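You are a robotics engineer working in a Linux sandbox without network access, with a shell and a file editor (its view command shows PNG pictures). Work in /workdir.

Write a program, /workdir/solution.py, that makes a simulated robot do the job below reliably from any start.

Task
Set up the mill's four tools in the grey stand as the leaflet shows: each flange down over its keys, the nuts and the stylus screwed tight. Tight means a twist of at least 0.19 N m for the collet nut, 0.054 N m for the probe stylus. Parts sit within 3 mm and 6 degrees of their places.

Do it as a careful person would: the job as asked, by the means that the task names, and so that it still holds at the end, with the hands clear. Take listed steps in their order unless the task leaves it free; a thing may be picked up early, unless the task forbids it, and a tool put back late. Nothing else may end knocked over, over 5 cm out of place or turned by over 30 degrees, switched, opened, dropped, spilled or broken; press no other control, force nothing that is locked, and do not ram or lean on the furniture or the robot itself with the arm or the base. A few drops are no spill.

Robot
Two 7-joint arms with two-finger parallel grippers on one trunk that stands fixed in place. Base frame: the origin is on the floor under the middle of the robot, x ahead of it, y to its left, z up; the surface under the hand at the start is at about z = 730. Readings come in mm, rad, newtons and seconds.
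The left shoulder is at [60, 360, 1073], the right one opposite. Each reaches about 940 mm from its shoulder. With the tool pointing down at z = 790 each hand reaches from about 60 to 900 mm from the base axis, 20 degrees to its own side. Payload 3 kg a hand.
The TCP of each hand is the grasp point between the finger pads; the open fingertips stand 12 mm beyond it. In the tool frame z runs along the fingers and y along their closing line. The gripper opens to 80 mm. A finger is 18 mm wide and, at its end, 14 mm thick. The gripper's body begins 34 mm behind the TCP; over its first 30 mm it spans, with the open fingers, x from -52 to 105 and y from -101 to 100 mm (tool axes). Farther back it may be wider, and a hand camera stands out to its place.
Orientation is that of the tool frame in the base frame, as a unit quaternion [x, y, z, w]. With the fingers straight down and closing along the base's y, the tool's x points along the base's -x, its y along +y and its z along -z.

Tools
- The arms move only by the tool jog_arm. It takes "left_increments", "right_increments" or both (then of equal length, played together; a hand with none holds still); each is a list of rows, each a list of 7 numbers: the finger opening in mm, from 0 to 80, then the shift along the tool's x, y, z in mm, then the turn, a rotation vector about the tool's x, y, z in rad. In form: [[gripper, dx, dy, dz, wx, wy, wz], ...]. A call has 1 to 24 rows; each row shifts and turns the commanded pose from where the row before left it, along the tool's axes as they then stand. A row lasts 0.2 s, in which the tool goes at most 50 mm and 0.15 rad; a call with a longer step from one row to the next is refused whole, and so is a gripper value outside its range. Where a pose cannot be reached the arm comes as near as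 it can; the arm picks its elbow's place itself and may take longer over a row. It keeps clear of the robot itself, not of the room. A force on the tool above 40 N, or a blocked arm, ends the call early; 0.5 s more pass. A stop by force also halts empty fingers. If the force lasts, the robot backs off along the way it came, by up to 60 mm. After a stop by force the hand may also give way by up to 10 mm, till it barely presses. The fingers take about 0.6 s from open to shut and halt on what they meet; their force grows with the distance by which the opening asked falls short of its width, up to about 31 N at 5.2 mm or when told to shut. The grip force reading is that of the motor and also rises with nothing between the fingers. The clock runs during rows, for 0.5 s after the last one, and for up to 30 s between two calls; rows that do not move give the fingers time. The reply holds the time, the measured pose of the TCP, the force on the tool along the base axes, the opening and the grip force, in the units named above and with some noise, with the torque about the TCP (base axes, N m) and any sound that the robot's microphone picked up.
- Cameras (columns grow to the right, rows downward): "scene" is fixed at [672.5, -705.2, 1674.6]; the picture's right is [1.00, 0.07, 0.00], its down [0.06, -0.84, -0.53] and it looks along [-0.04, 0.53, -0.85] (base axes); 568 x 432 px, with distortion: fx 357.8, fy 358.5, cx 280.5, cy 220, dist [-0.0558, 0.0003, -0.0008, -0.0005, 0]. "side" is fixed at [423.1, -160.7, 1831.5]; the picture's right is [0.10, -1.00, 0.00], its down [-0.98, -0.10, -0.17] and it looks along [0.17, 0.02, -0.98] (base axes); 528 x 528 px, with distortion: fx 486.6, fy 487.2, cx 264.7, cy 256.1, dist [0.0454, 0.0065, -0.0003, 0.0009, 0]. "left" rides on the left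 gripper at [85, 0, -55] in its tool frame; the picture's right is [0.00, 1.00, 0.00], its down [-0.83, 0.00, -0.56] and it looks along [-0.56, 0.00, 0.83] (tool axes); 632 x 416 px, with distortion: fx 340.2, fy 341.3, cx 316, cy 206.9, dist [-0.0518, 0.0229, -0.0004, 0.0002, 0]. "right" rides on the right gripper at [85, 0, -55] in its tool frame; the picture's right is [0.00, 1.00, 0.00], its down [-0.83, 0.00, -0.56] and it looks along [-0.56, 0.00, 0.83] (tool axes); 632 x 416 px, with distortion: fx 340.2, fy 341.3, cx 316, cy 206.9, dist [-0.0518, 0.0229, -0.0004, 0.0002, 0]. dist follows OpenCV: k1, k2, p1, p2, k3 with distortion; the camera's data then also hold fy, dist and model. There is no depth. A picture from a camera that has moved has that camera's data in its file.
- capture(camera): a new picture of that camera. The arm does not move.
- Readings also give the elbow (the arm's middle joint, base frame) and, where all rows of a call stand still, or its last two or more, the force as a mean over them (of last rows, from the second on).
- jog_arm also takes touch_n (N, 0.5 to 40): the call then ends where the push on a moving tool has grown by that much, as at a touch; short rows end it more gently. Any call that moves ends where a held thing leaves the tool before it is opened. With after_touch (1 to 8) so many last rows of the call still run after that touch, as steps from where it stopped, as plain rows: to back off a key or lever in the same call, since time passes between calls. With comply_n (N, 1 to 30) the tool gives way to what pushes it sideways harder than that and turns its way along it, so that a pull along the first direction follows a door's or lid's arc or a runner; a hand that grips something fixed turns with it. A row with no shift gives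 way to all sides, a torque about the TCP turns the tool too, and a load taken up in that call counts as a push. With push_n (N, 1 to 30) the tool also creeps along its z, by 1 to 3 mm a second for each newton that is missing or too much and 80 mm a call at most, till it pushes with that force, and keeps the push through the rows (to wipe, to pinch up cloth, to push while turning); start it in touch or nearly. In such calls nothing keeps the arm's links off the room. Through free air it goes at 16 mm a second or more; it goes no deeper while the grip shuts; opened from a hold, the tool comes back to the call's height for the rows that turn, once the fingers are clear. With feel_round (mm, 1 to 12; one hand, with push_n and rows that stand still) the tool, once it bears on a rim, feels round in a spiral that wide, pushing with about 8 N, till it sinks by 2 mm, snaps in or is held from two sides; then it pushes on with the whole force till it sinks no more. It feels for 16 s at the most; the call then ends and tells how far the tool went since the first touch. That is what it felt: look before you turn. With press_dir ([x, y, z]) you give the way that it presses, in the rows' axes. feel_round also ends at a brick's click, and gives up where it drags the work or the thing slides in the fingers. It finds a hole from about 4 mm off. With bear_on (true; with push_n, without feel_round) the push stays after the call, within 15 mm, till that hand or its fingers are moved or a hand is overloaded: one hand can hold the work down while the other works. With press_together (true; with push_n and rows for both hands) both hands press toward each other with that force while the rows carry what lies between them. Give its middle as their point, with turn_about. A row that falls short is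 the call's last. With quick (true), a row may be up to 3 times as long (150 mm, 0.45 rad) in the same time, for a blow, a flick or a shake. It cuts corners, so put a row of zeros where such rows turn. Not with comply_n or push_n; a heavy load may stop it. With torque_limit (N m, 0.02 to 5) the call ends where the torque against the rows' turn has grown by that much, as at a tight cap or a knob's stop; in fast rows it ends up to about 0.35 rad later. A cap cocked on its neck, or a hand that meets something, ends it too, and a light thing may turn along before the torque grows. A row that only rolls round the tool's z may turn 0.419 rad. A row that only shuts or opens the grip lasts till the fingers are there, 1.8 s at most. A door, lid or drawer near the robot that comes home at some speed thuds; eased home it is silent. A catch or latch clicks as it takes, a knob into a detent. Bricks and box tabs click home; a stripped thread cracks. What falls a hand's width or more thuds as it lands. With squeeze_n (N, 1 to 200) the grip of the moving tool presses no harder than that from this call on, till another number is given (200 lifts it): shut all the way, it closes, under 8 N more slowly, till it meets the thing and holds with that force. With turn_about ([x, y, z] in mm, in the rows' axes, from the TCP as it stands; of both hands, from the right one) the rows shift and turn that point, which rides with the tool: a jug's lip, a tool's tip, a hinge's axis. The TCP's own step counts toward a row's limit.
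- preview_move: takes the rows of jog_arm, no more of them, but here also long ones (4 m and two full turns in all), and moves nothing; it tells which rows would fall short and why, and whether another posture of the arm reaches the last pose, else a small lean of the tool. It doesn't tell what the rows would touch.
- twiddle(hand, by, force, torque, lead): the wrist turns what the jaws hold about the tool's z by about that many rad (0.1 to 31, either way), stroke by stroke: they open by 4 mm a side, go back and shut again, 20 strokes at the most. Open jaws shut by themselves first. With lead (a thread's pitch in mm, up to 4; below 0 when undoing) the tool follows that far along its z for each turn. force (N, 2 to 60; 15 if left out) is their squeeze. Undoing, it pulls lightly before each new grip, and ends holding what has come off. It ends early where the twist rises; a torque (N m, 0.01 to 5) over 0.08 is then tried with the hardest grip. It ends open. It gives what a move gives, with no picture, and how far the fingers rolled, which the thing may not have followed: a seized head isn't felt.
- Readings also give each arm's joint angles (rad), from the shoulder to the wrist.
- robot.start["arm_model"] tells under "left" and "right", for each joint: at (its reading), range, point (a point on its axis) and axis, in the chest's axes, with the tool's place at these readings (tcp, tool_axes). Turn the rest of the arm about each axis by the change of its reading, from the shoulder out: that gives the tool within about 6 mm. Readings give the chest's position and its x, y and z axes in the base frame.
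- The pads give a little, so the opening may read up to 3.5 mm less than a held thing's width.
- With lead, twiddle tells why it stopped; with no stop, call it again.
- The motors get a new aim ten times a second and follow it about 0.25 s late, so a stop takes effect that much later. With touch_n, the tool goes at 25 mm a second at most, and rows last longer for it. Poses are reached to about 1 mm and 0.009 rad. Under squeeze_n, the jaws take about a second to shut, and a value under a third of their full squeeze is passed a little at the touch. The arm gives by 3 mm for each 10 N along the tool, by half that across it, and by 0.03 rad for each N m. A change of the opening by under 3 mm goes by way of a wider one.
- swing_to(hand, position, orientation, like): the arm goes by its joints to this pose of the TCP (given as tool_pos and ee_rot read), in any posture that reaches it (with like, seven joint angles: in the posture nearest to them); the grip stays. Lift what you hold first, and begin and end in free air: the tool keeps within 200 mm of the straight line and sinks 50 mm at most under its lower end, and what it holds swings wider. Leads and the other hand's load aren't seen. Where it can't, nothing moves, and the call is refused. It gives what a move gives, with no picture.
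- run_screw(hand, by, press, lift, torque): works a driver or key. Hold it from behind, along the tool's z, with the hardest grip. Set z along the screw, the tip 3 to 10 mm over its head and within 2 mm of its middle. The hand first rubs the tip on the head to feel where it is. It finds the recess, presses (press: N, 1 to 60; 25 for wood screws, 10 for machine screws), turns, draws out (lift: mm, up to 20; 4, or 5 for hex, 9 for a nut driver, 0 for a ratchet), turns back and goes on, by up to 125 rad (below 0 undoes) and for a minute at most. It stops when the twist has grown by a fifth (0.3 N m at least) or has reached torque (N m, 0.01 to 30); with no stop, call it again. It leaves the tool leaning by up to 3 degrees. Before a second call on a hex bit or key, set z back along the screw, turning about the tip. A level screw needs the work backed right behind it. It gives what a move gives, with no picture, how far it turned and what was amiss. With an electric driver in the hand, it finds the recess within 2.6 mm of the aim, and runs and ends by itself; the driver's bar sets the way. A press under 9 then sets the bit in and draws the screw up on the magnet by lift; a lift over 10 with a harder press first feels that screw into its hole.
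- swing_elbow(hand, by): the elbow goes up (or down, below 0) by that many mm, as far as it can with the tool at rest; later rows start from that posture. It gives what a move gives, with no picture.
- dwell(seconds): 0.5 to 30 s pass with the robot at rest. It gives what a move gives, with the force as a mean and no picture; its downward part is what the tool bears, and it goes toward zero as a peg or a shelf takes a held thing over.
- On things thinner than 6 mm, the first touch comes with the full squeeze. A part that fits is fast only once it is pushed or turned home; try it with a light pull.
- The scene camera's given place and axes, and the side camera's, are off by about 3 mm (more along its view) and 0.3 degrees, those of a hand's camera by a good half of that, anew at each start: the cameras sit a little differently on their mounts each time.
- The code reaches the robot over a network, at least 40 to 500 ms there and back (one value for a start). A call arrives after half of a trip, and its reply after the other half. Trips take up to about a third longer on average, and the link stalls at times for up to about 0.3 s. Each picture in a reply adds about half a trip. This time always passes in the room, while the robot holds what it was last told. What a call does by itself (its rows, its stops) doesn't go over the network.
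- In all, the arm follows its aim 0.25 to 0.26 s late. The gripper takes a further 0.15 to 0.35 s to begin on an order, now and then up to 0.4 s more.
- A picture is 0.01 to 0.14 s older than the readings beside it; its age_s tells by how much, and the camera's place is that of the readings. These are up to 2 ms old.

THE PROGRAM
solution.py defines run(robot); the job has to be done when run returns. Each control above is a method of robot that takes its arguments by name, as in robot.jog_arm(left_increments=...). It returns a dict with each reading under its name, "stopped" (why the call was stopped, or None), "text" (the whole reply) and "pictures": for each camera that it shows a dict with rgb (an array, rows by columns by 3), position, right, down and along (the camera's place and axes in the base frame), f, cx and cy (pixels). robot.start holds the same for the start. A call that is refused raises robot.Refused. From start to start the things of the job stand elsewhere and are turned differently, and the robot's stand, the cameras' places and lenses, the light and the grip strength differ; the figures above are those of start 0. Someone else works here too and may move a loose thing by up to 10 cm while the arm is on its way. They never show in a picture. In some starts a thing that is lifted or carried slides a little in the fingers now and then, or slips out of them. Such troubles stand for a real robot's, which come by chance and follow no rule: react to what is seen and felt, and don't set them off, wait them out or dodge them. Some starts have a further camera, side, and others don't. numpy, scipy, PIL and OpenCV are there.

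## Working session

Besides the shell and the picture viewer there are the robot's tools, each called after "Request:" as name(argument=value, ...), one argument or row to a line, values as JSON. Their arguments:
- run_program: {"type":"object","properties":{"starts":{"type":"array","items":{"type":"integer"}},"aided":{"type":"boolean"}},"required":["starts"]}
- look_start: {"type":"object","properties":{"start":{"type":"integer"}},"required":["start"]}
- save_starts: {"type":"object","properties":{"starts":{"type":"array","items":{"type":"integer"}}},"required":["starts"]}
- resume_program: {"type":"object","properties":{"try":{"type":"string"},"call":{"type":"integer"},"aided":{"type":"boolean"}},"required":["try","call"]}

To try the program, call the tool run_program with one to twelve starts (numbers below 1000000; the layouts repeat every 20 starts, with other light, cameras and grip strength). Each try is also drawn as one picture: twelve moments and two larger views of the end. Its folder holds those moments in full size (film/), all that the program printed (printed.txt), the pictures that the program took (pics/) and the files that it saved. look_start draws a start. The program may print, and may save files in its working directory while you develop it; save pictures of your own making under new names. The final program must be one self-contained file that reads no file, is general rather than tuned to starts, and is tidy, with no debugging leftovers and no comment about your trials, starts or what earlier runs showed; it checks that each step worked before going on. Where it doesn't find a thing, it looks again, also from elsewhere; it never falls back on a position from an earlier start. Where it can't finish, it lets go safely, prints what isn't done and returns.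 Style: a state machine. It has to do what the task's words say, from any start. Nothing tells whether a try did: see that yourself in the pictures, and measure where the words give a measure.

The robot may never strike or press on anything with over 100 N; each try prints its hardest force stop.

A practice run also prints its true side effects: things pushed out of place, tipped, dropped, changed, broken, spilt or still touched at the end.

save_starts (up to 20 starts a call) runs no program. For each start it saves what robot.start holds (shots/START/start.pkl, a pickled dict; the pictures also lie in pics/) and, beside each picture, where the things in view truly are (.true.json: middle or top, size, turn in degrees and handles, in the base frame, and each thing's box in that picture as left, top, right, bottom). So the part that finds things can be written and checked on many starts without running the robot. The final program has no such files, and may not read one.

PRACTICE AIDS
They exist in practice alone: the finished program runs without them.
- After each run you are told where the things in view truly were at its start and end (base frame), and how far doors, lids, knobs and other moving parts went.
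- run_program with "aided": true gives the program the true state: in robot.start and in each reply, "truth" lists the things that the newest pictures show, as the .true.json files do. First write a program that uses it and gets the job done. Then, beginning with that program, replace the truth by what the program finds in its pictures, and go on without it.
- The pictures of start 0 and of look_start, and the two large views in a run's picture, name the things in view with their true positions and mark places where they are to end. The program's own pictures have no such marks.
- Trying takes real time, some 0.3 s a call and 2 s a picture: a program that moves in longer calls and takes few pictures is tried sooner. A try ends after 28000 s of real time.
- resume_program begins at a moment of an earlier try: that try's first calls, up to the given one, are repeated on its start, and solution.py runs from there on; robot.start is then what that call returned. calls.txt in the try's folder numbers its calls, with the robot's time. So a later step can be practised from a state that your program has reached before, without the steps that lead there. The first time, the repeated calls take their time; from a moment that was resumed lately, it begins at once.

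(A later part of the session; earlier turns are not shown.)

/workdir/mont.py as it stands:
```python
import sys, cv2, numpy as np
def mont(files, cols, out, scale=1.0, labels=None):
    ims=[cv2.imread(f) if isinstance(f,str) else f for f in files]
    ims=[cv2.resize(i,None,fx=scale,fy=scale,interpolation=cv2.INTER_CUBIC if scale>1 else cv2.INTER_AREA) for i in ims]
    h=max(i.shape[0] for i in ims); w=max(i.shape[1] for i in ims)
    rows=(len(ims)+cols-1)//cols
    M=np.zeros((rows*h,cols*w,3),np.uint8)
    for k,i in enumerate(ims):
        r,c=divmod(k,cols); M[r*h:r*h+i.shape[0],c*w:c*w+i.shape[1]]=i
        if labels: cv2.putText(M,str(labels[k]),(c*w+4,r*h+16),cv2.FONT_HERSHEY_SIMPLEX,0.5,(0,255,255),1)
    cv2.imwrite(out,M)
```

View /workdir/v/scenes0.png

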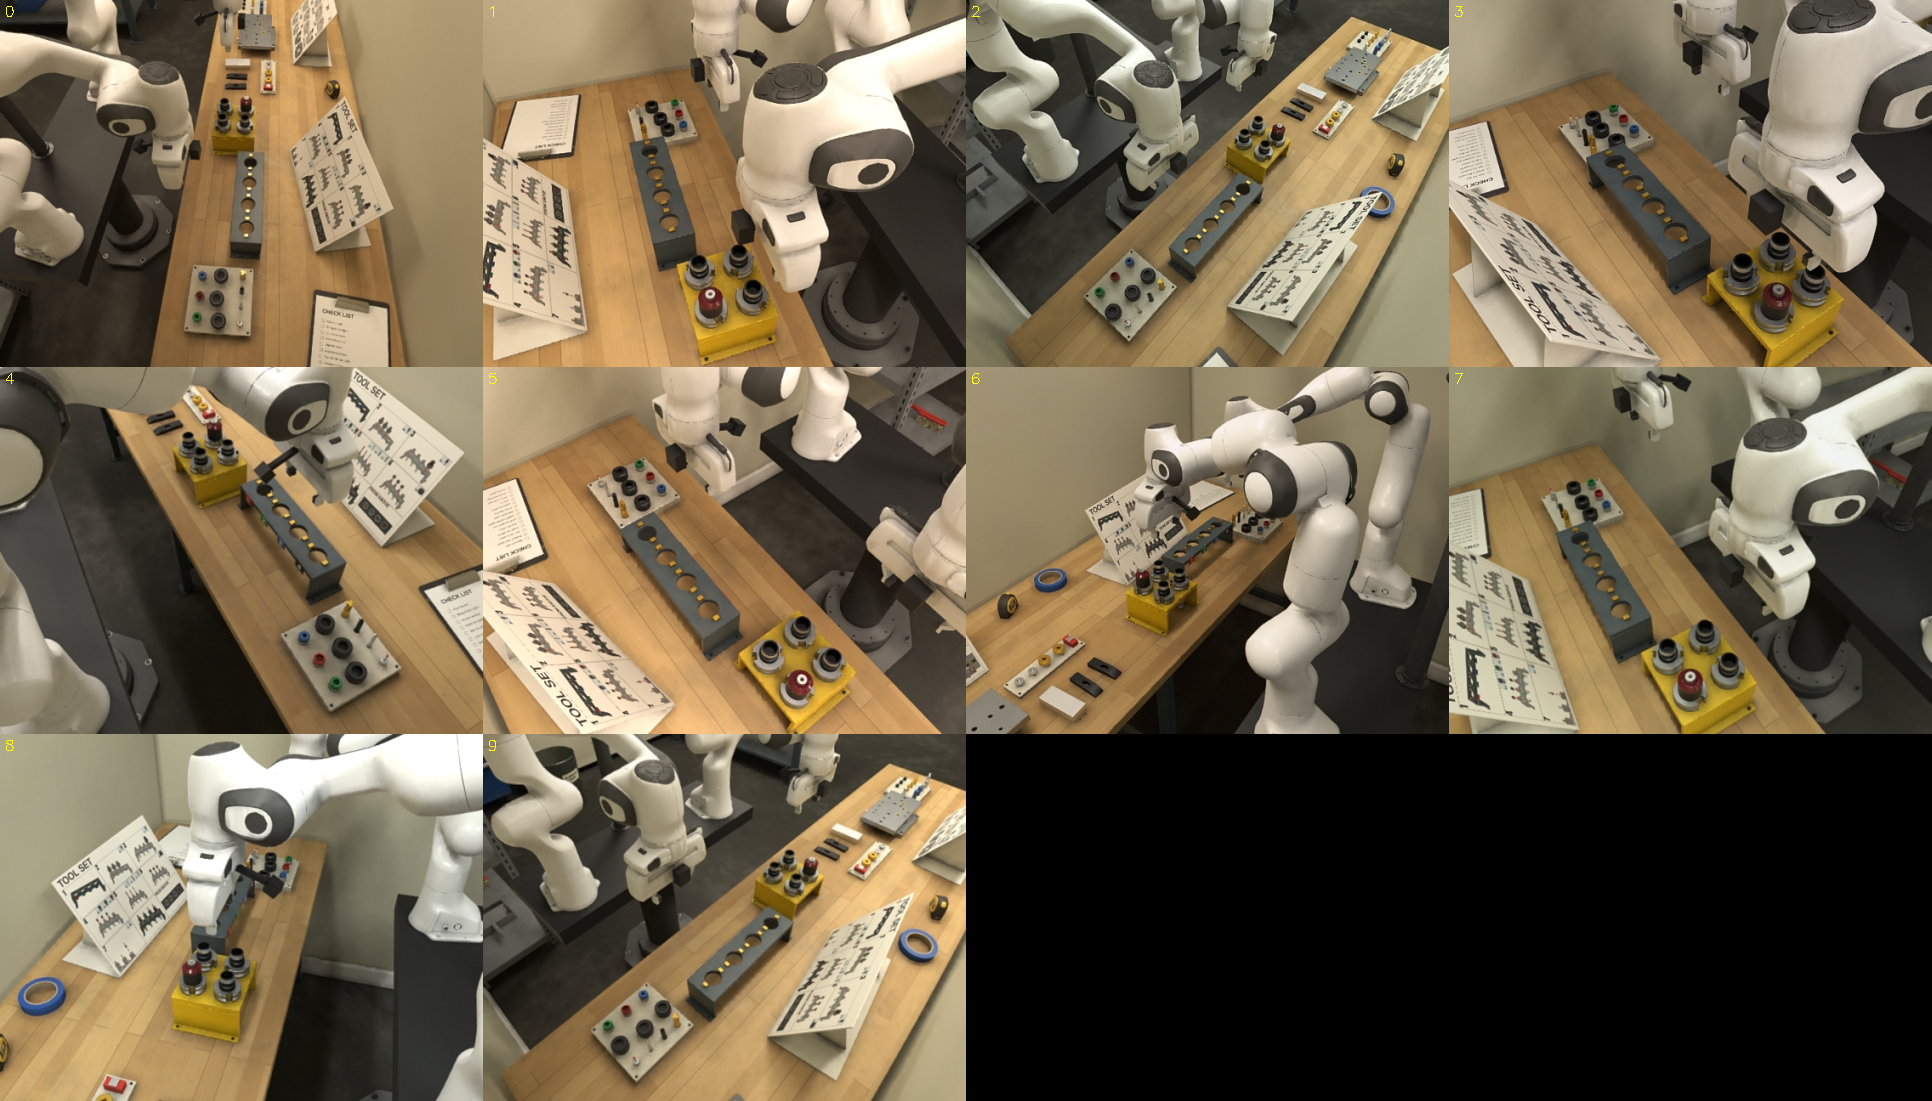

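View /workdir/v/scenes1.png

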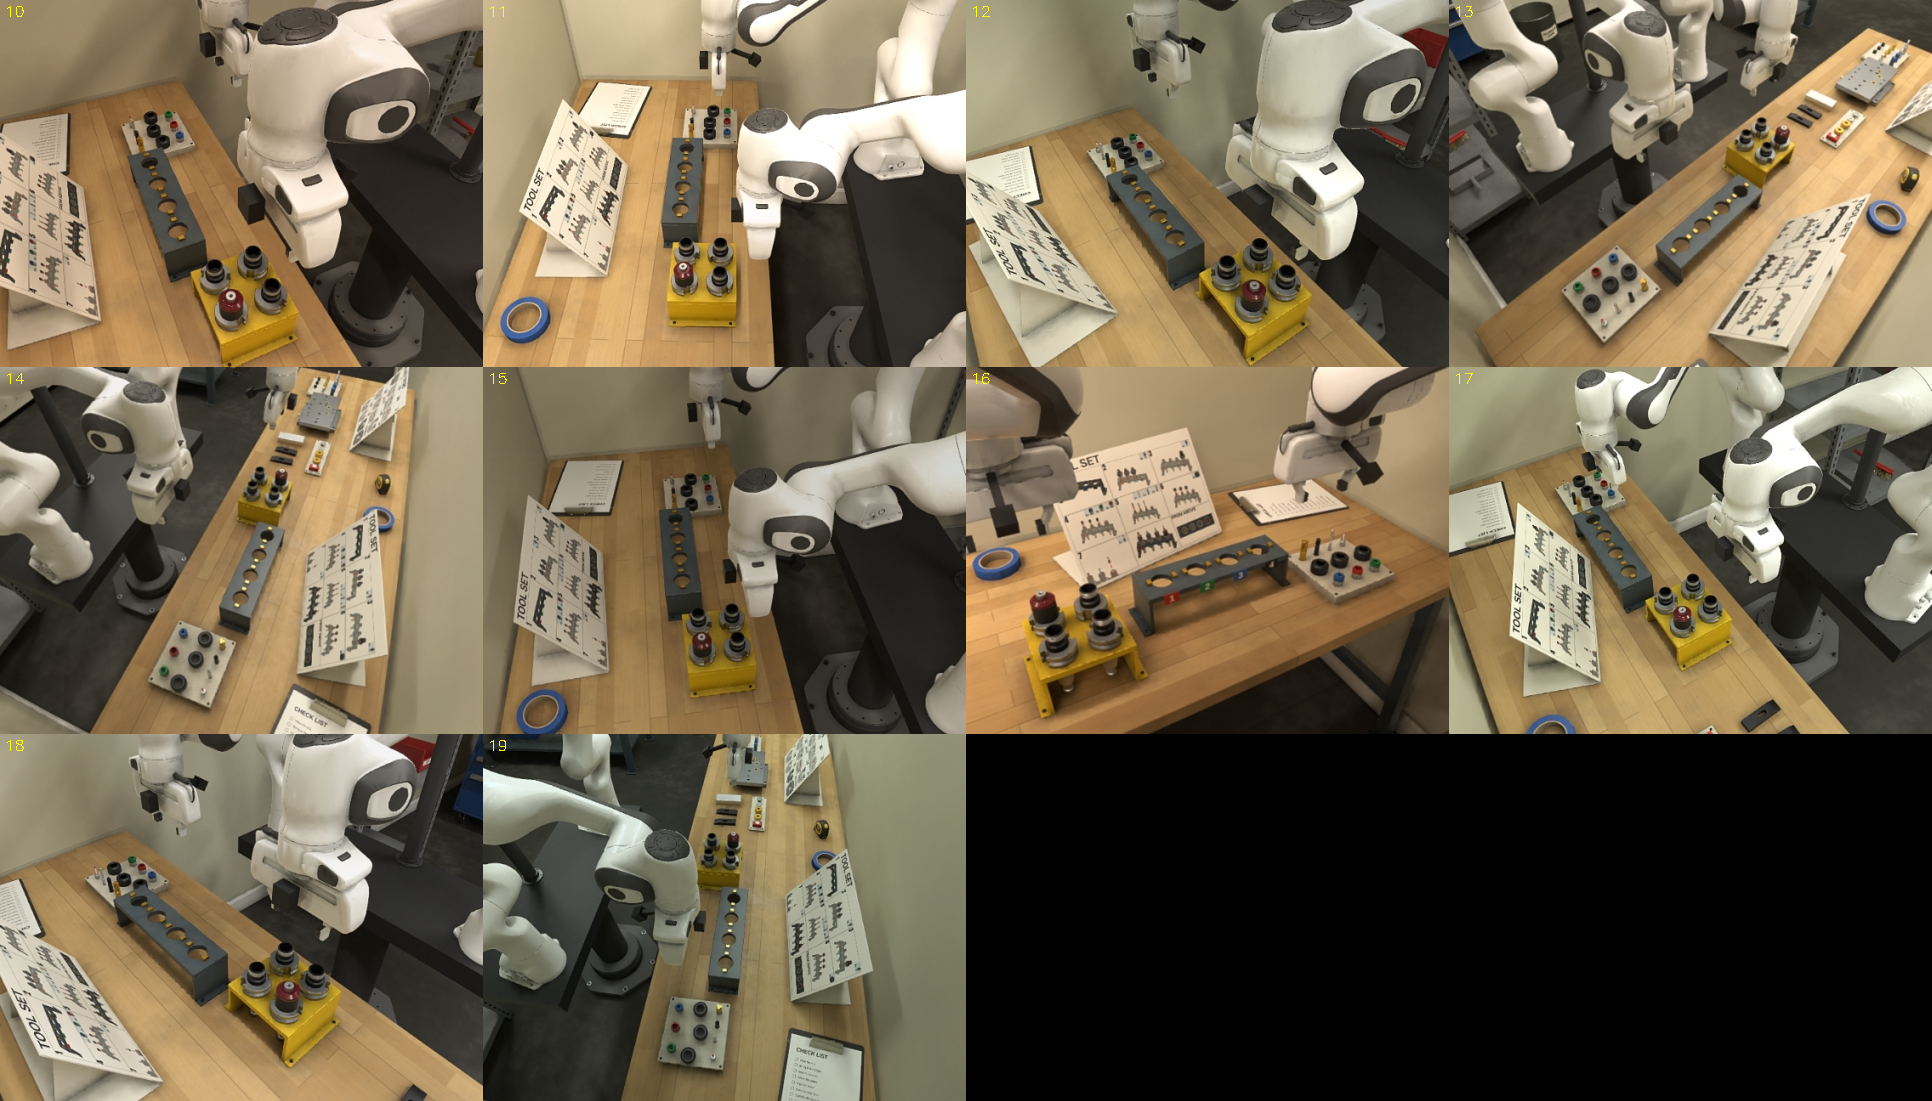

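```bash
cd /workdir; python3 -c "
import json,glob
for s in range(20):
    T={}
    for c in ['scene','side','left','right']:
        for t in json.load(open(f'shots/{s}/pics/000_{c}.true.json'))['things']:
            T[(t['name'],tuple(t['centre']))]=t
    o=[]
    for k in sorted(T):
        t=T[k]
        if t['name'] in('toe strap','setting block'): continue
        o.append('%s(%d,%d,%d|%d)'%(''.join(w[:2] for w in t['name'].split()),*t['centre'],t['yaw']))
    print(s,' '.join(o))
"
```

```text
0 chmi(667,-490,769|-90) coch(559,91,808|-125) coch(559,173,808|-65) coch(641,91,808|-30) conu(596,-516,766|-90) conu(602,-449,766|-93) conu(607,-576,766|-90) enmi(667,-446,771|-90) laco(547,-512,763|-90) meco(547,-570,763|-90) prst(667,-578,771|-90) smco(547,-454,763|-90) topr(641,173,818|-75) twdr(667,-534,774|-90)
1 chmi(667,-490,769|-90) coch(559,91,808|-125) coch(559,173,808|-65) coch(641,91,808|-30) conu(596,-454,766|-90) conu(607,-512,766|-90) conu(622,-581,766|-86) enmi(667,-446,771|-90) laco(547,-512,763|-90) meco(547,-570,763|-90) prst(667,-578,771|-90) smco(547,-454,763|-90) topr(641,173,818|-75) twdr(667,-534,774|-90)
2 chmi(667,-490,769|-90) coch(559,91,808|-125) coch(559,173,808|-65) coch(641,91,808|-30) conu(616,-582,766|-94) conu(617,-449,766|-92) conu(619,-512,766|-84) enmi(667,-446,771|-90) laco(547,-512,763|-90) meco(547,-570,763|-90) prst(667,-578,771|-90) smco(547,-454,763|-90) topr(641,173,818|-75) twdr(667,-534,774|-90)
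3 chmi(667,-490,769|-90) coch(559,91,808|-125) coch(559,173,808|-65) coch(641,91,808|-30) conu(605,-443,766|-92) conu(610,-569,766|-92) conu(616,-509,766|-88) enmi(667,-446,771|-90) laco(547,-512,763|-90) meco(547,-570,763|-90) prst(667,-578,771|-90) smco(547,-454,763|-90) topr(641,173,818|-75) twdr(667,-534,774|-90)
4 chmi(667,-490,769|-90) coch(559,91,808|-125) coch(559,173,808|-65) coch(641,91,808|-30) conu(599,-571,766|-91) conu(607,-512,766|-90) conu(607,-448,766|-90) enmi(667,-446,771|-90) laco(547,-512,763|-90) meco(547,-570,763|-90) prst(667,-578,771|-90) smco(547,-454,763|-90) topr(641,173,818|-75) twdr(667,-534,774|-90)
5 chmi(667,-490,769|-90) coch(559,91,808|-125) coch(559,173,808|-65) coch(641,91,808|-30) conu(607,-576,766|-90) conu(611,-448,766|-90) conu(613,-515,766|-87) enmi(667,-446,771|-90) laco(547,-512,763|-90) le(960,-155,863|-79) meco(547,-570,763|-90) prst(667,-578,771|-90) smco(547,-454,763|-90) topr(641,173,818|-75) twdr(667,-534,774|-90)
6 chmi(667,-490,769|-90) coch(559,91,808|-125) coch(559,173,808|-65) coch(641,91,808|-30) conu(605,-442,766|-85) conu(608,-510,766|-86) conu(614,-581,766|-91) enmi(667,-446,771|-90) laco(547,-512,763|-90) le(894,-107,863|-86) meco(547,-570,763|-90) prst(667,-578,771|-90) smco(547,-454,763|-90) topr(641,173,818|-75) twdr(667,-534,774|-90)
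7 chmi(667,-490,769|-90) coch(559,91,808|-125) coch(559,173,808|-65) coch(641,91,808|-30) conu(600,-583,766|-92) conu(601,-508,766|-96) conu(601,-446,766|-89) enmi(667,-446,771|-90) laco(547,-512,763|-90) meco(547,-570,763|-90) prst(667,-578,771|-90) smco(547,-454,763|-90) topr(641,173,818|-75) twdr(667,-534,774|-90)
8 chmi(667,-490,769|-90) coch(559,91,808|-125) coch(559,173,808|-65) coch(641,91,808|-30) conu(602,-513,766|-89) conu(610,-445,766|-90) conu(614,-575,766|-80) enmi(667,-446,771|-90) laco(547,-512,763|-90) meco(547,-570,763|-90) prst(667,-578,771|-90) smco(547,-454,763|-90) topr(641,173,818|-75) twdr(667,-534,774|-90)
9 chmi(667,-490,769|-90) coch(559,91,808|-125) coch(559,173,808|-65) coch(641,91,808|-30) conu(607,-579,766|-92) conu(613,-444,766|-88) conu(619,-511,766|-93) enmi(667,-446,771|-90) laco(547,-512,763|-90) meco(547,-570,763|-90) prst(667,-578,771|-90) smco(547,-454,763|-90) topr(641,173,818|-75) twdr(667,-534,774|-90)
10 chmi(667,-490,769|-90) coch(559,91,808|-125) coch(559,173,808|-65) coch(641,91,808|-30) conu(601,-452,766|-89) conu(603,-586,766|-89) conu(612,-516,766|-85) enmi(667,-446,771|-90) laco(547,-512,763|-90) meco(547,-570,763|-90) prst(667,-578,771|-90) smco(547,-454,763|-90) topr(641,173,818|-75) twdr(667,-534,774|-90)
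11 chmi(667,-490,769|-90) coch(559,91,808|-125) coch(559,173,808|-65) coch(641,91,808|-30) conu(596,-579,766|-93) conu(606,-453,766|-87) conu(607,-512,766|-90) enmi(667,-446,771|-90) laco(547,-512,763|-90) meco(547,-570,763|-90) prst(667,-578,771|-90) smco(547,-454,763|-90) topr(641,173,818|-75) twdr(667,-534,774|-90)
12 chmi(667,-490,769|-90) coch(559,91,808|-125) coch(559,173,808|-65) coch(641,91,808|-30) conu(602,-573,766|-87) conu(602,-511,766|-92) conu(610,-449,766|-87) enmi(667,-446,771|-90) laco(547,-512,763|-90) meco(547,-570,763|-90) prst(667,-578,771|-90) smco(547,-454,763|-90) topr(641,173,818|-75) twdr(667,-534,774|-90)
13 chmi(667,-490,769|-90) coch(559,91,808|-125) coch(559,173,808|-65) coch(641,91,808|-30) conu(600,-506,766|-87) conu(605,-570,766|-87) conu(607,-448,766|-90) enmi(667,-446,771|-90) laco(547,-512,763|-90) meco(547,-570,763|-90) prst(667,-578,771|-90) smco(547,-454,763|-90) topr(641,173,818|-75) twdr(667,-534,774|-90)
14 chmi(667,-490,769|-90) coch(559,91,808|-125) coch(559,173,808|-65) coch(641,91,808|-30) conu(598,-583,766|-88) conu(613,-509,766|-87) conu(613,-446,766|-78) enmi(667,-446,771|-90) laco(547,-512,763|-90) meco(547,-570,763|-90) prst(667,-578,771|-90) smco(547,-454,763|-90) topr(641,173,818|-75) twdr(667,-534,774|-90)
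15 chmi(667,-490,769|-90) coch(559,91,808|-125) coch(559,173,808|-65) coch(641,91,808|-30) conu(601,-576,766|-96) conu(611,-439,766|-86) conu(621,-515,766|-95) enmi(667,-446,771|-90) laco(547,-512,763|-90) meco(547,-570,763|-90) prst(667,-578,771|-90) smco(547,-454,763|-90) topr(641,173,818|-75) twdr(667,-534,774|-90)
16 chmi(667,-490,769|-90) coch(559,91,808|-125) coch(559,173,808|-65) coch(641,91,808|-30) conu(602,-584,766|-88) conu(607,-512,766|-90) conu(607,-448,766|-90) enmi(667,-446,771|-90) laco(547,-512,763|-90) meco(547,-570,763|-90) prst(667,-578,771|-90) smco(547,-454,763|-90) topr(641,173,818|-75) twdr(667,-534,774|-90)
17 chmi(667,-490,769|-90) coch(559,91,808|-125) coch(559,173,808|-65) coch(641,91,808|-30) conu(605,-453,766|-88) conu(612,-512,766|-90) conu(614,-580,766|-102) enmi(667,-446,771|-90) laco(547,-512,763|-90) le(887,-76,863|-110) meco(547,-570,763|-90) prst(667,-578,771|-90) smco(547,-454,763|-90) topr(641,173,818|-75) twdr(667,-534,774|-90)
18 chmi(667,-490,769|-90) coch(559,91,808|-125) coch(559,173,808|-65) coch(641,91,808|-30) conu(597,-440,766|-92) conu(610,-573,766|-82) conu(618,-499,766|-86) enmi(667,-446,771|-90) laco(547,-512,763|-90) meco(547,-570,763|-90) prst(667,-578,771|-90) smco(547,-454,763|-90) topr(641,173,818|-75) twdr(667,-534,774|-90)
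19 chmi(667,-490,769|-90) coch(559,91,808|-125) coch(559,173,808|-65) coch(641,91,808|-30) conu(598,-583,766|-93) conu(611,-450,766|-94) conu(622,-517,766|-85) enmi(667,-446,771|-90) laco(547,-512,763|-90) meco(547,-570,763|-90) prst(667,-578,771|-90) smco(547,-454,763|-90) topr(641,173,818|-75) twdr(667,-534,774|-90)
```

```bash
cd /workdir; grep -oh '{"name": "leaflet[^}]*}' shots/*/pics/*.json | sort | uniq; python3 -c "
import json,glob,collections
c=collections.Counter()
for f in glob.glob('shots/*/pics/*.true.json'):
    j=json.load(open(f))
    for k in j: c['key '+k]+=1
    for t in j['things']: c[t['name']]+=1; 
print(c)
import cv2,pickle
d=pickle.load(open('shots/0/start.pkl','rb'))
im=d['pictures']['side']['rgb'][:,:,::-1]
cv2.imwrite('v/a.png',cv2.resize(im[10:175,145:390],None,fx=5,fy=5,interpolation=cv2.INTER_CUBIC))
"
```

```text
{"name": "leaflet", "centre": [887.0, -76.0, 863.0], "size": [420.0, 193.0, 265.0], "yaw": -110.0, "tilt": 0, "foot_top_z": [730.0, 995.0], "box": [-4, 242, 268, 420]}
{"name": "leaflet", "centre": [887.0, -76.0, 863.0], "size": [420.0, 193.0, 265.0], "yaw": -110.0, "tilt": 0, "foot_top_z": [730.0, 995.0], "box": [185, 90, 364, 236]}
{"name": "leaflet", "centre": [887.0, -76.0, 863.0], "size": [420.0, 193.0, 265.0], "yaw": -110.0, "tilt": 0, "foot_top_z": [730.0, 995.0], "box": [265, 171, 633, 420]}
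{"name": "leaflet", "centre": [887.0, -76.0, 863.0], "size": [420.0, 193.0, 265.0], "yaw": -110.0, "tilt": 0, "foot_top_z": [730.0, 995.0], "box": [70, 159, 179, 389]}
{"name": "leaflet", "centre": [894.0, -107.0, 863.0], "size": [420.0, 193.0, 265.0], "yaw": -86.0, "tilt": 0, "foot_top_z": [730.0, 995.0], "box": [-4, 234, 283, 420]}
{"name": "leaflet", "centre": [894.0, -107.0, 863.0], "size": [420.0, 193.0, 265.0], "yaw": -86.0, "tilt": 0, "foot_top_z": [730.0, 995.0], "box": [140, 125, 261, 258]}
{"name": "leaflet", "centre": [894.0, -107.0, 863.0], "size": [420.0, 193.0, 265.0], "yaw": -86.0, "tilt": 0, "foot_top_z": [730.0, 995.0], "box": [295, 229, 636, 420]}
{"name": "leaflet", "centre": [894.0, -107.0, 863.0], "size": [420.0, 193.0, 265.0], "yaw": -86.0, "tilt": 0, "foot_top_z": [730.0, 995.0], "box": [43, 203, 168, 420]}
{"name": "leaflet", "centre": [960.0, -155.0, 863.0], "size": [420.0, 193.0, 265.0], "yaw": -79.0, "tilt": 0, "foot_top_z": [730.0, 995.0], "box": [-13, 237, 227, 446]}
{"name": "leaflet", "centre": [960.0, -155.0, 863.0], "size": [420.0, 193.0, 265.0], "yaw": -79.0, "tilt": 0, "foot_top_z": [730.0, 995.0], "box": [-4, 273, 243, 420]}
{"name": "leaflet", "centre": [960.0, -155.0, 863.0], "size": [420.0, 193.0, 265.0], "yaw": -79.0, "tilt": 0, "foot_top_z": [730.0, 995.0], "box": [211, 257, 518, 419]}
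{"name": "leaflet", "centre": [960.0, -155.0, 863.0], "size": [420.0, 193.0, 265.0], "yaw": -79.0, "tilt": 0, "foot_top_z": [730.0, 995.0], "box": [284, 70, 495, 287]}
Counter({'collet chuck': 240, 'collet nut': 240, 'key time_s': 80, 'key things': 80, 'large collet': 80, 'end mill': 80, 'medium collet': 80, 'chamfer mill': 80, 'small collet': 80, 'twist drill': 80, 'touch probe': 80, 'probe stylus': 80, 'toe strap': 80, 'setting block': 68, 'leaflet': 12})
```

View /workdir/v/a.png

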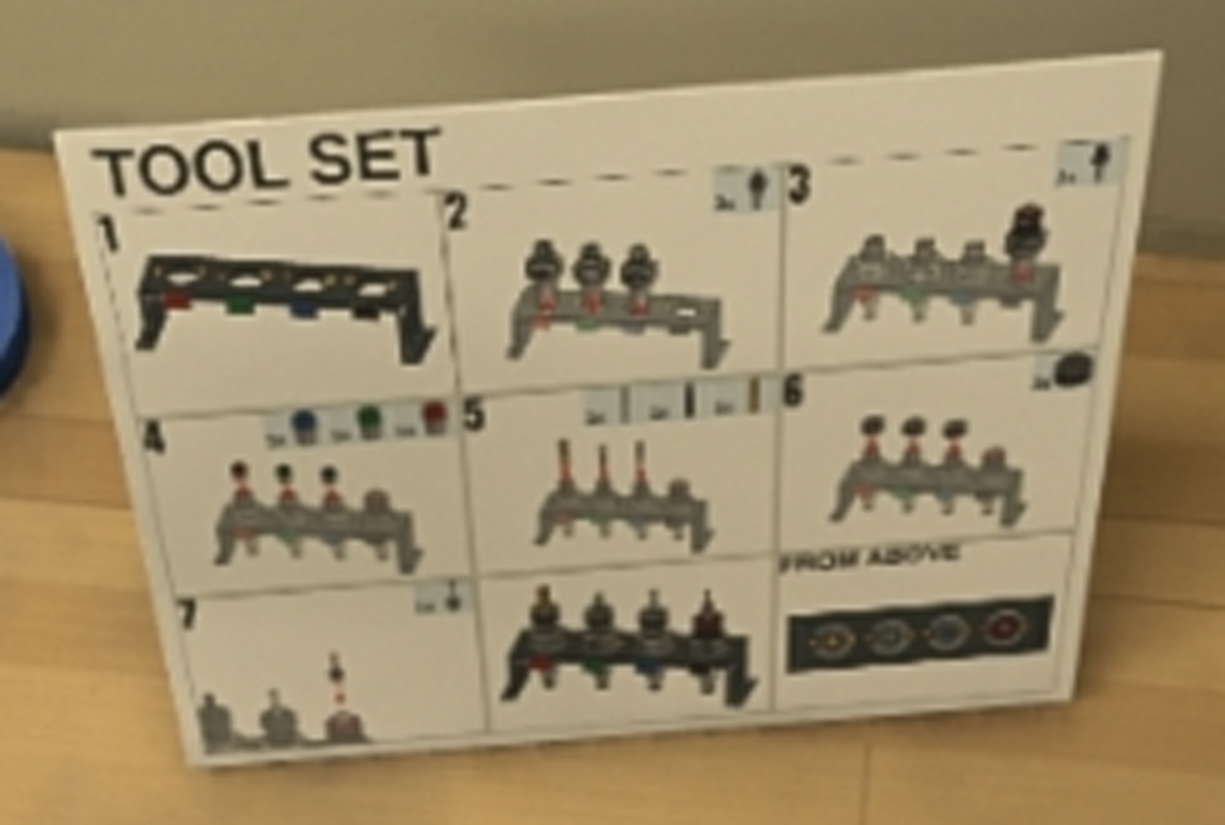

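```bash
cd /workdir; python3 -c "
from mont import *
import pickle
ims=[];L=[]
for s in range(20):
    d=pickle.load(open(f'shots/{s}/start.pkl','rb'))
    ims.append(d['pictures']['side']['rgb'][:,:,::-1].copy());L.append(s)
mont(ims,5,f'v/sides.png',0.72,L)
"
```

```text
(no output)
```

View /workdir/v/sides.png

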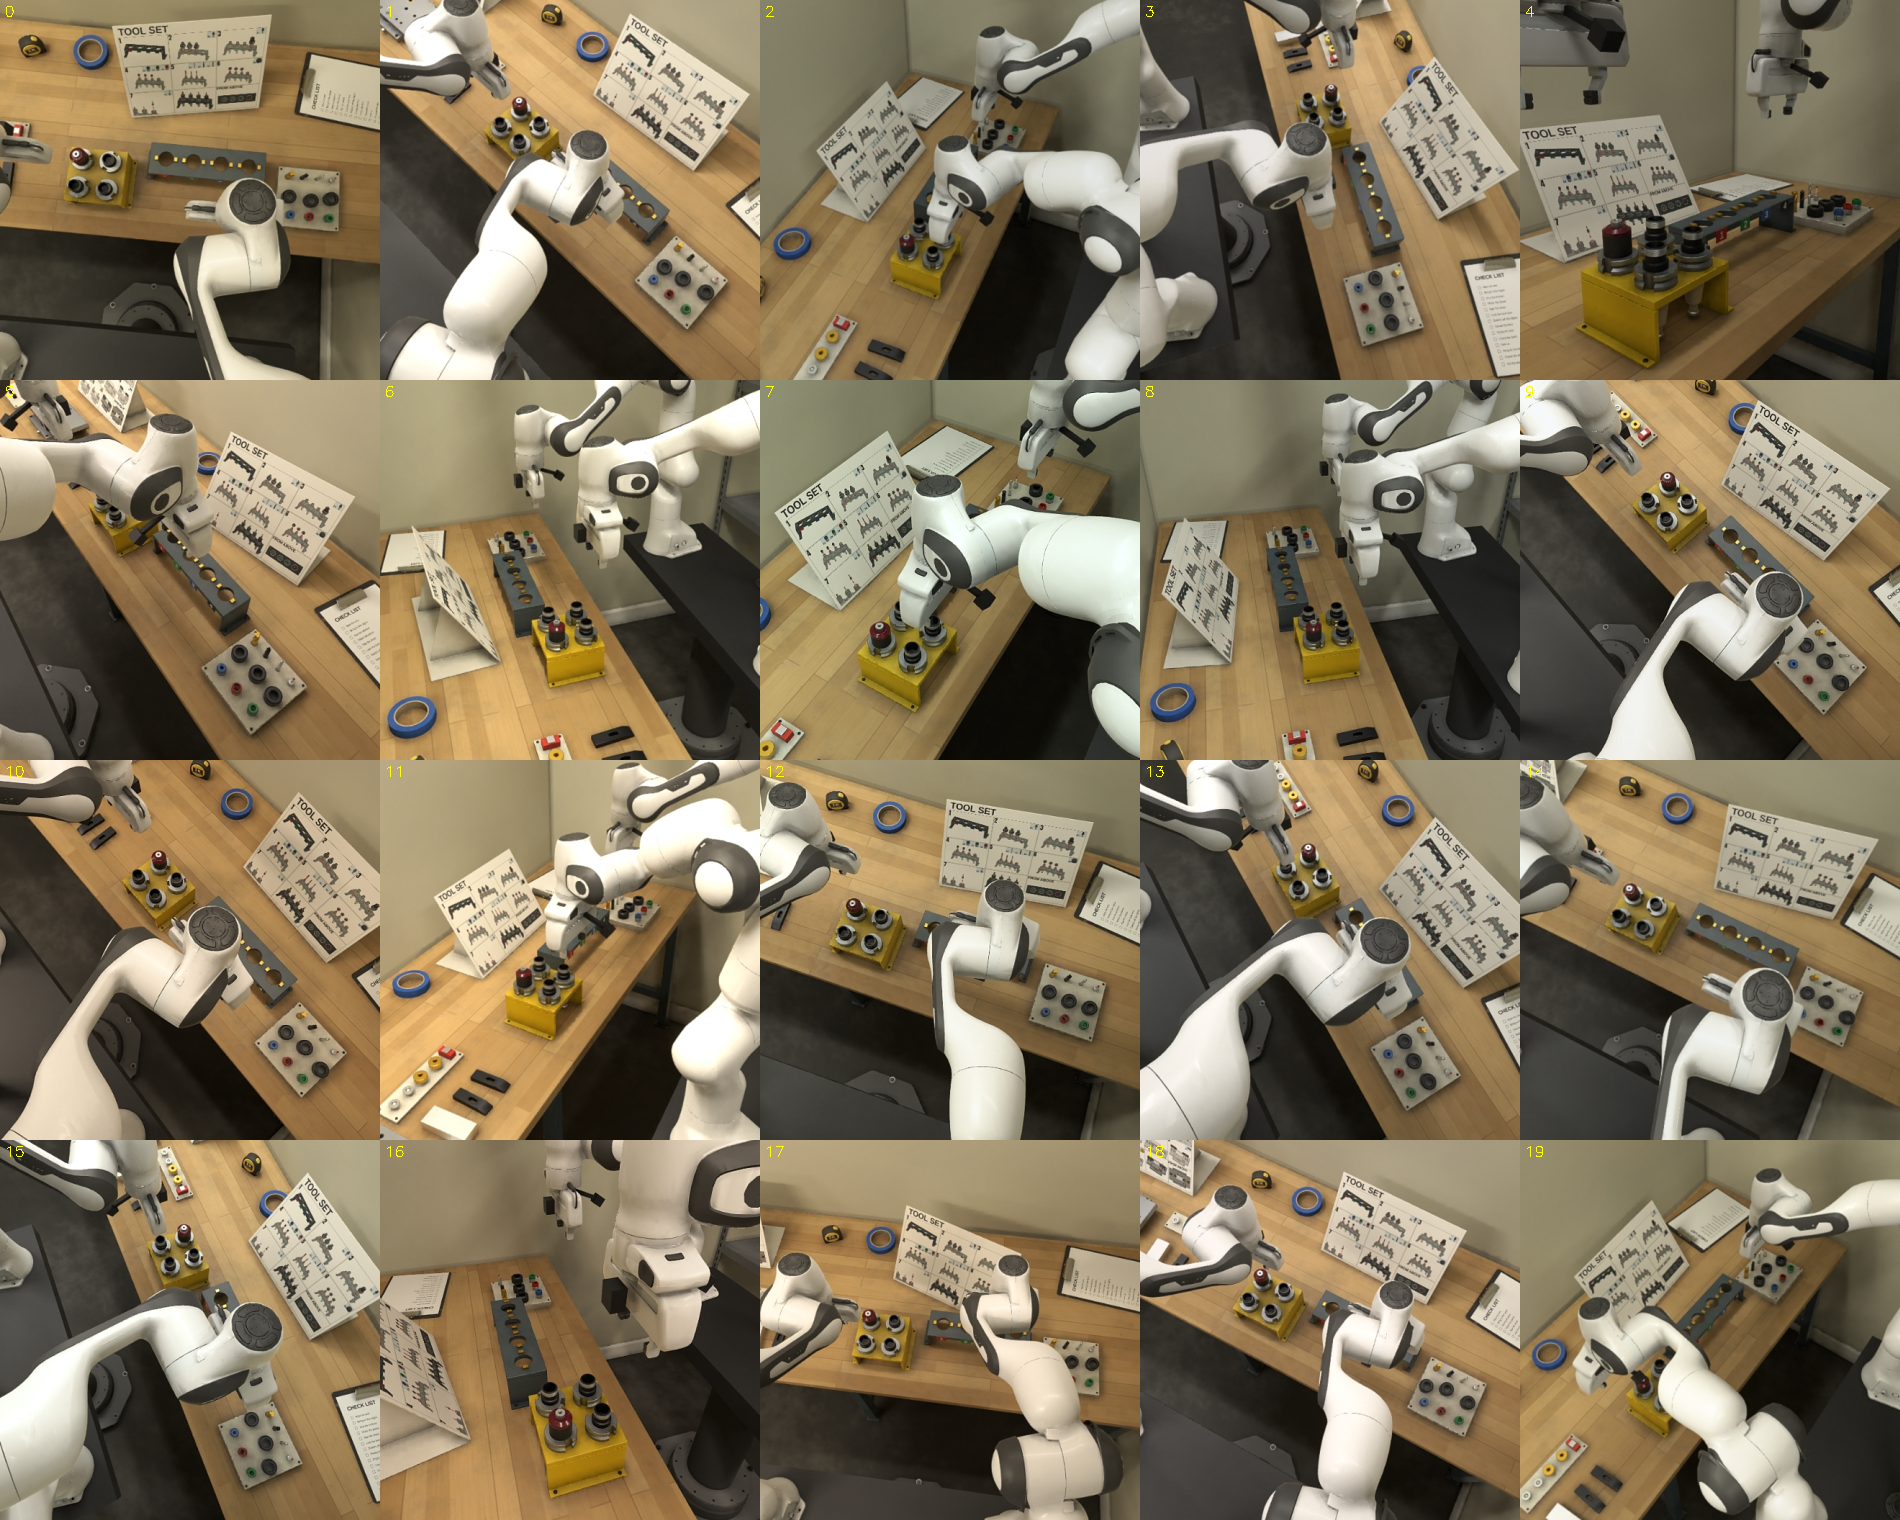

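```bash
cd /workdir; mkdir -p exp; cat > exp/base.py <<'E'
import numpy as np, cv2, pickle, math, time
from scipy.spatial.transform import Rotation as Rot
DOWN=np.diag([-1.0,1.0,-1.0])
def Rz(a): return Rot.from_euler('z',a).as_matrix()
def ori(yaw=0,pitch=0):
    # pitch>0: fingers lean forward (away from robot)
    return Rz(math.radians(yaw))@Rot.from_euler('y',-math.radians(pitch)).as_matrix()@DOWN
class Arm:
    def __init__(s,robot,side):
        s.r=robot;s.side=side;s.last=robot.start;s.grip=80.0;s.n=0
        s.p,s.R=s.meas()
    def meas(s):
        return np.array(s.last[s.side+'_tool_pos'],float),Rot.from_quat(s.last[s.side+'_ee_rot']).as_matrix()
    def g(s,k): return s.last[s.side+'_'+k]
    def jog(s,rows,**k):
        s.last=s.r.jog_arm(**{s.side+'_increments':[[float(x) for x in r] for r in rows]},**k)
        return s.last
    def rows(s,p,R,step=40,rstep=0.12,n=None):
        p0,R0=s.p,s.R
        rv=Rot.from_matrix(R0.T@R).as_rotvec()
        n=n or max(1,int(math.ceil(max(np.linalg.norm(p-p0)/step,np.linalg.norm(rv)/rstep))))
        rows=[];Rc=R0
        for i in range(n):
            d=Rc.T@((p-p0)/n)
            rows.append([s.grip,*d,*(rv/n)])
            Rc=Rc@Rot.from_rotvec(rv/n).as_matrix()
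        return rows
    def go(s,p,R=None,step=40,rstep=0.12,n=None,sync=True,**k):
        if sync: s.p,s.R=s.meas()
        p=np.array(p,float);R=s.R if R is None else R
        rows=s.rows(p,R,step,rstep,n)
        for i in range(0,len(rows),24):
            s.jog(rows[i:i+24],**k)
            if s.last['stopped']: break
        s.p,s.R=p,R
        m,Rm=s.meas()
        print(s.side,'go',p.round(1),'err',(m-p).round(2),Rot.from_matrix(Rm@R.T).as_rotvec().round(4),'F',s.g('force'),'T',s.g('ft_torque'),'op',s.g('opening'),s.g('finger_force'),'stop',s.last['stopped'],'t',s.last['clock'])
        return s.last
    def snap(s,name,cam=None):
        cam=cam or s.side
        r=s.r.capture(camera=cam)
        d=dict(r['pictures'][cam]); d['tool_pos']=r.get(s.side+'_tool_pos'); d['ee_rot']=r.get(s.side+'_ee_rot'); d['truth']=r.get('truth')
        pickle.dump(d,open(name+'.pkl','wb'))
        return d
E
cat > exp/e1.py <<'E'
def run(robot):
    A=Arm(robot,'right');L=Arm(robot,'left')
    print(A.go([496,-247,1039])['text'])
    print(list(A.last['pictures']))
    # leaflet of start 6
    for i,(y,z,x) in enumerate([(-110,960,700),(-20,900,760),(-110,900,760),(-200,900,760)]):
        A.go([x,y,z],ori(0,30)); A.snap(f'leaf{i}')
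    A.go([600,-200,1000],ori(0,0))
    for i,(p,R) in enumerate([([640,-200,900],ori()),([660,-120,860],ori()),([660,-280,860],ori()),([620,-300,900],ori(0,-34)),([600,-510,900],ori()),([600,-510,850],ori()),([660,-510,850],ori()),([690,-560,840],ori()),([690,-465,840],ori()),([550,-510,860],ori(0,-34)),([610,-510,860],ori(0,-34)),([500,-510,820],ori(0,30))]):
        A.go(p,R); A.snap(f'r{i}')
    A.go([500,-400,1000],ori())
    for i,(p,R) in enumerate([([600,130,960],ori()),([650,130,950],ori()),([560,130,980],ori(0,-34)),([470,130,900],ori(0,30)),([430,130,830],ori(0,50))]):
        L.go(p,R); L.snap(f'l{i}')
    print(L.last['text'])
E
cat exp/base.py exp/e1.py > solution.py
```

```text
(no output)
```

Request:
run_program(
  starts=[6],
  aided=true,
)

```text
start 6: the program ran to its end; ended at 71 s after 45 calls; force stops 0; side effects: none; picture: runs/002_start6/film.png
truly, at the start (base frame, mm): collet chuck middle [559.0, 173.0, 808.0], turned -65.0 degrees; large collet middle [547.0, -512.0, 763.0], turned -90.0 degrees; end mill middle [667.0, -446.0, 771.0], turned -90.0 degrees; collet chuck middle [559.0, 91.0, 808.0], turned -125.0 degrees; medium collet middle [547.0, -570.0, 763.0], turned -90.0 degrees; chamfer mill middle [667.0, -490.0, 769.0], turned -90.0 degrees; collet chuck middle [641.0, 91.0, 808.0], turned -30.0 degrees; small collet middle [547.0, -454.0, 763.0], turned -90.0 degrees; twist drill middle [667.0, -534.0, 774.0], turned -90.0 degrees; touch probe middle [641.0, 173.0, 818.0], turned -75.0 degrees; collet nut middle [605.0, -442.0, 766.0], turned -85.0 degrees; collet nut middle [608.0, -510.0, 766.0], turned -86.0 degrees; collet nut middle [614.0, -581.0, 766.0], turned -91.0 degrees; probe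 stylus middle [667.0, -578.0, 771.0], turned -90.0 degrees; leaflet middle [894.0, -107.0, 863.0], turned -86.0 degrees; toe strap middle [581.0, 433.0, 737.0], turned 3.0 degrees
truly, at the end (base frame, mm): collet chuck middle [559.0, 173.0, 808.0], turned -65.0 degrees; large collet middle [547.0, -512.0, 763.0], turned -90.0 degrees; end mill middle [667.0, -446.0, 771.0], turned -90.0 degrees; collet chuck middle [559.0, 91.0, 808.0], turned -125.0 degrees; medium collet middle [547.0, -570.0, 763.0], turned -90.0 degrees; chamfer mill middle [667.0, -490.0, 769.0], turned -90.0 degrees; collet chuck middle [641.0, 91.0, 808.0], turned -30.0 degrees; small collet middle [547.0, -454.0, 763.0], turned -90.0 degrees; twist drill middle [667.0, -534.0, 774.0], turned -90.0 degrees; touch probe middle [641.0, 173.0, 818.0], turned -75.0 degrees; collet nut middle [605.0, -442.0, 766.0], turned -85.0 degrees; collet nut middle [608.0, -510.0, 766.0], turned -86.0 degrees; collet nut middle [614.0, -581.0, 766.0], turned -91.0 degrees; probe stylus middle [667.0, -578.0, 771.0], turned -90.0 degrees; toe strap middle [581.0, 433.0, 737.0], turned 3.0 degrees; toe strap middle [581.0, 505.0, 737.0], turned -2.0 degrees
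0.8] T [0.0, 0.04, 0.06] op 80.0 0.1 stop None t 33.2
right go [ 660. -510.  850.] err [-1.1  1.3  0.9] [0.    0.004 0.006] F [0.8, -0.5, -0.1] T [0.01, -0.03, 0.0] op 80.0 0.0 stop None t 35.7
right go [ 690. -560.  840.] err [1.3 0.5 0.8] [ 0.    -0.006  0.   ] F [-0.3, 0.0, -0.3] T [0.0, 0.0, -0.03] op 80.0 0.0 stop None t 38.7
right go [ 690. -465.  840.] err [-0.3  1.1 -1.3] [-0.002  0.004 -0.002] F [-0.5, 0.6, 0.3] T [-0.01, 0.0, 0.01] op 80.0 0.0 stop None t 41.5
right go [ 550. -510.  860.] err [-1.2 -0.7  0.1] [ 0.0025 -0.0049  0.0013] F [0.2, -0.4, 0.5] T [0.04, 0.04, 0.0] op 80.0 0.1 stop None t 44.4
right go [ 610. -510.  860.] err [-1.3 -0.9 -1.6] [-0.0019  0.0033  0.0006] F [0.3, -0.2, 1.6] T [0.02, -0.03, 0.0] op 80.0 0.1 stop None t 46.6
right go [ 500. -510.  820.] err [ 2.4 -1.8  1.3] [-0.0014 -0.0047 -0.0025] F [-0.1, -0.5, 0.0] T [-0.02, 0.02, 0.01] op 80.0 0.0 stop None t 50.6
right go [ 500. -400. 1000.] err [-1.1  3.3  1.1] [0. 0. 0.] F [0.2, -0.7, 0.7] T [0.06, -0.02, -0.04] op 80.0 0.1 stop None t 54.0
left go [600. 130. 960.] err [ 1.8 -0.3  1.3] [0.002 0.002 0.   ] F [0.4, -0.1, 0.1] T [0.01, -0.02, 0.01] op 79.9 0.2 stop None t 55.8
left go [650. 130. 950.] err [-1.  -3.7  0.4] [0.    0.002 0.   ] F [-0.6, -0.5, 0.4] T [0.01, -0.01, 0.0] op 79.9 0.0 stop None t 57.9
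left go [560. 130. 980.] err [-0.7  4.4 -2.8] [-0.0071 -0.0069  0.0043] F [0.1, 1.8, -0.4] T [0.03, 0.0, 0.0] op 79.9 0.1 stop None t 60.7
left go [470. 130. 900.] err [-0.3  0.1  1. ] [ 0.0025 -0.0047 -0.0014] F [-0.4, 0.1, -0.2] T [-0.03, 0.02, -0.04] op 79.9 0.0 stop None t 64.5
left go [430. 130. 830.] err [-0.6 -1.4  0.5] [0.0145 0.008  0.0068] F [0.2, -0.2, -0.1] T [-0.02, -0.02, 0.0] op 79.9 0.1 stop None t 69.8
clock: 69.8
left_tool_pos: [429.4, 128.6, 830.5]
left_ee_rot: [0.0, 0.908, 0.008, 0.419]
left_force: [0.2, -0.2, -0.1]
left_ft_torque: [-0.02, -0.02, 0.0]
left_opening: 79.9
left_finger_force: 0.1
left_joint angles: [2.047, 1.04, -1.124, 2.841, -0.093, -0.576, 1.435]
left_elbow: [-5.9, 66.6, 1202.9]
right_tool_pos: [499.1, -397.0, 1001.1]
right_ee_rot: [0.0, 1.0, 0.001, -0.001]
right_force: [-0.3, 0.5, 0.6]
right_ft_torque: [0.0, 0.0, 0.02]
right_opening: 80.0
right_finger_force: 0.1
right_joint angles: [-1.187, -0.469, 1.08, 2.491, 0.513, 0.955, -0.473]
right_elbow: [86.8, -233.7, 1373.1]
left joints allow a turn about the tool's z of: [0.0, 0.0]
chest position: [0.0, 0.0, 1073.1]
chest axes: [[1.0, 0.0, -0.0001], [0.0, 1.0, 0.0], [0.0001, 0.0, 1.0]]
```

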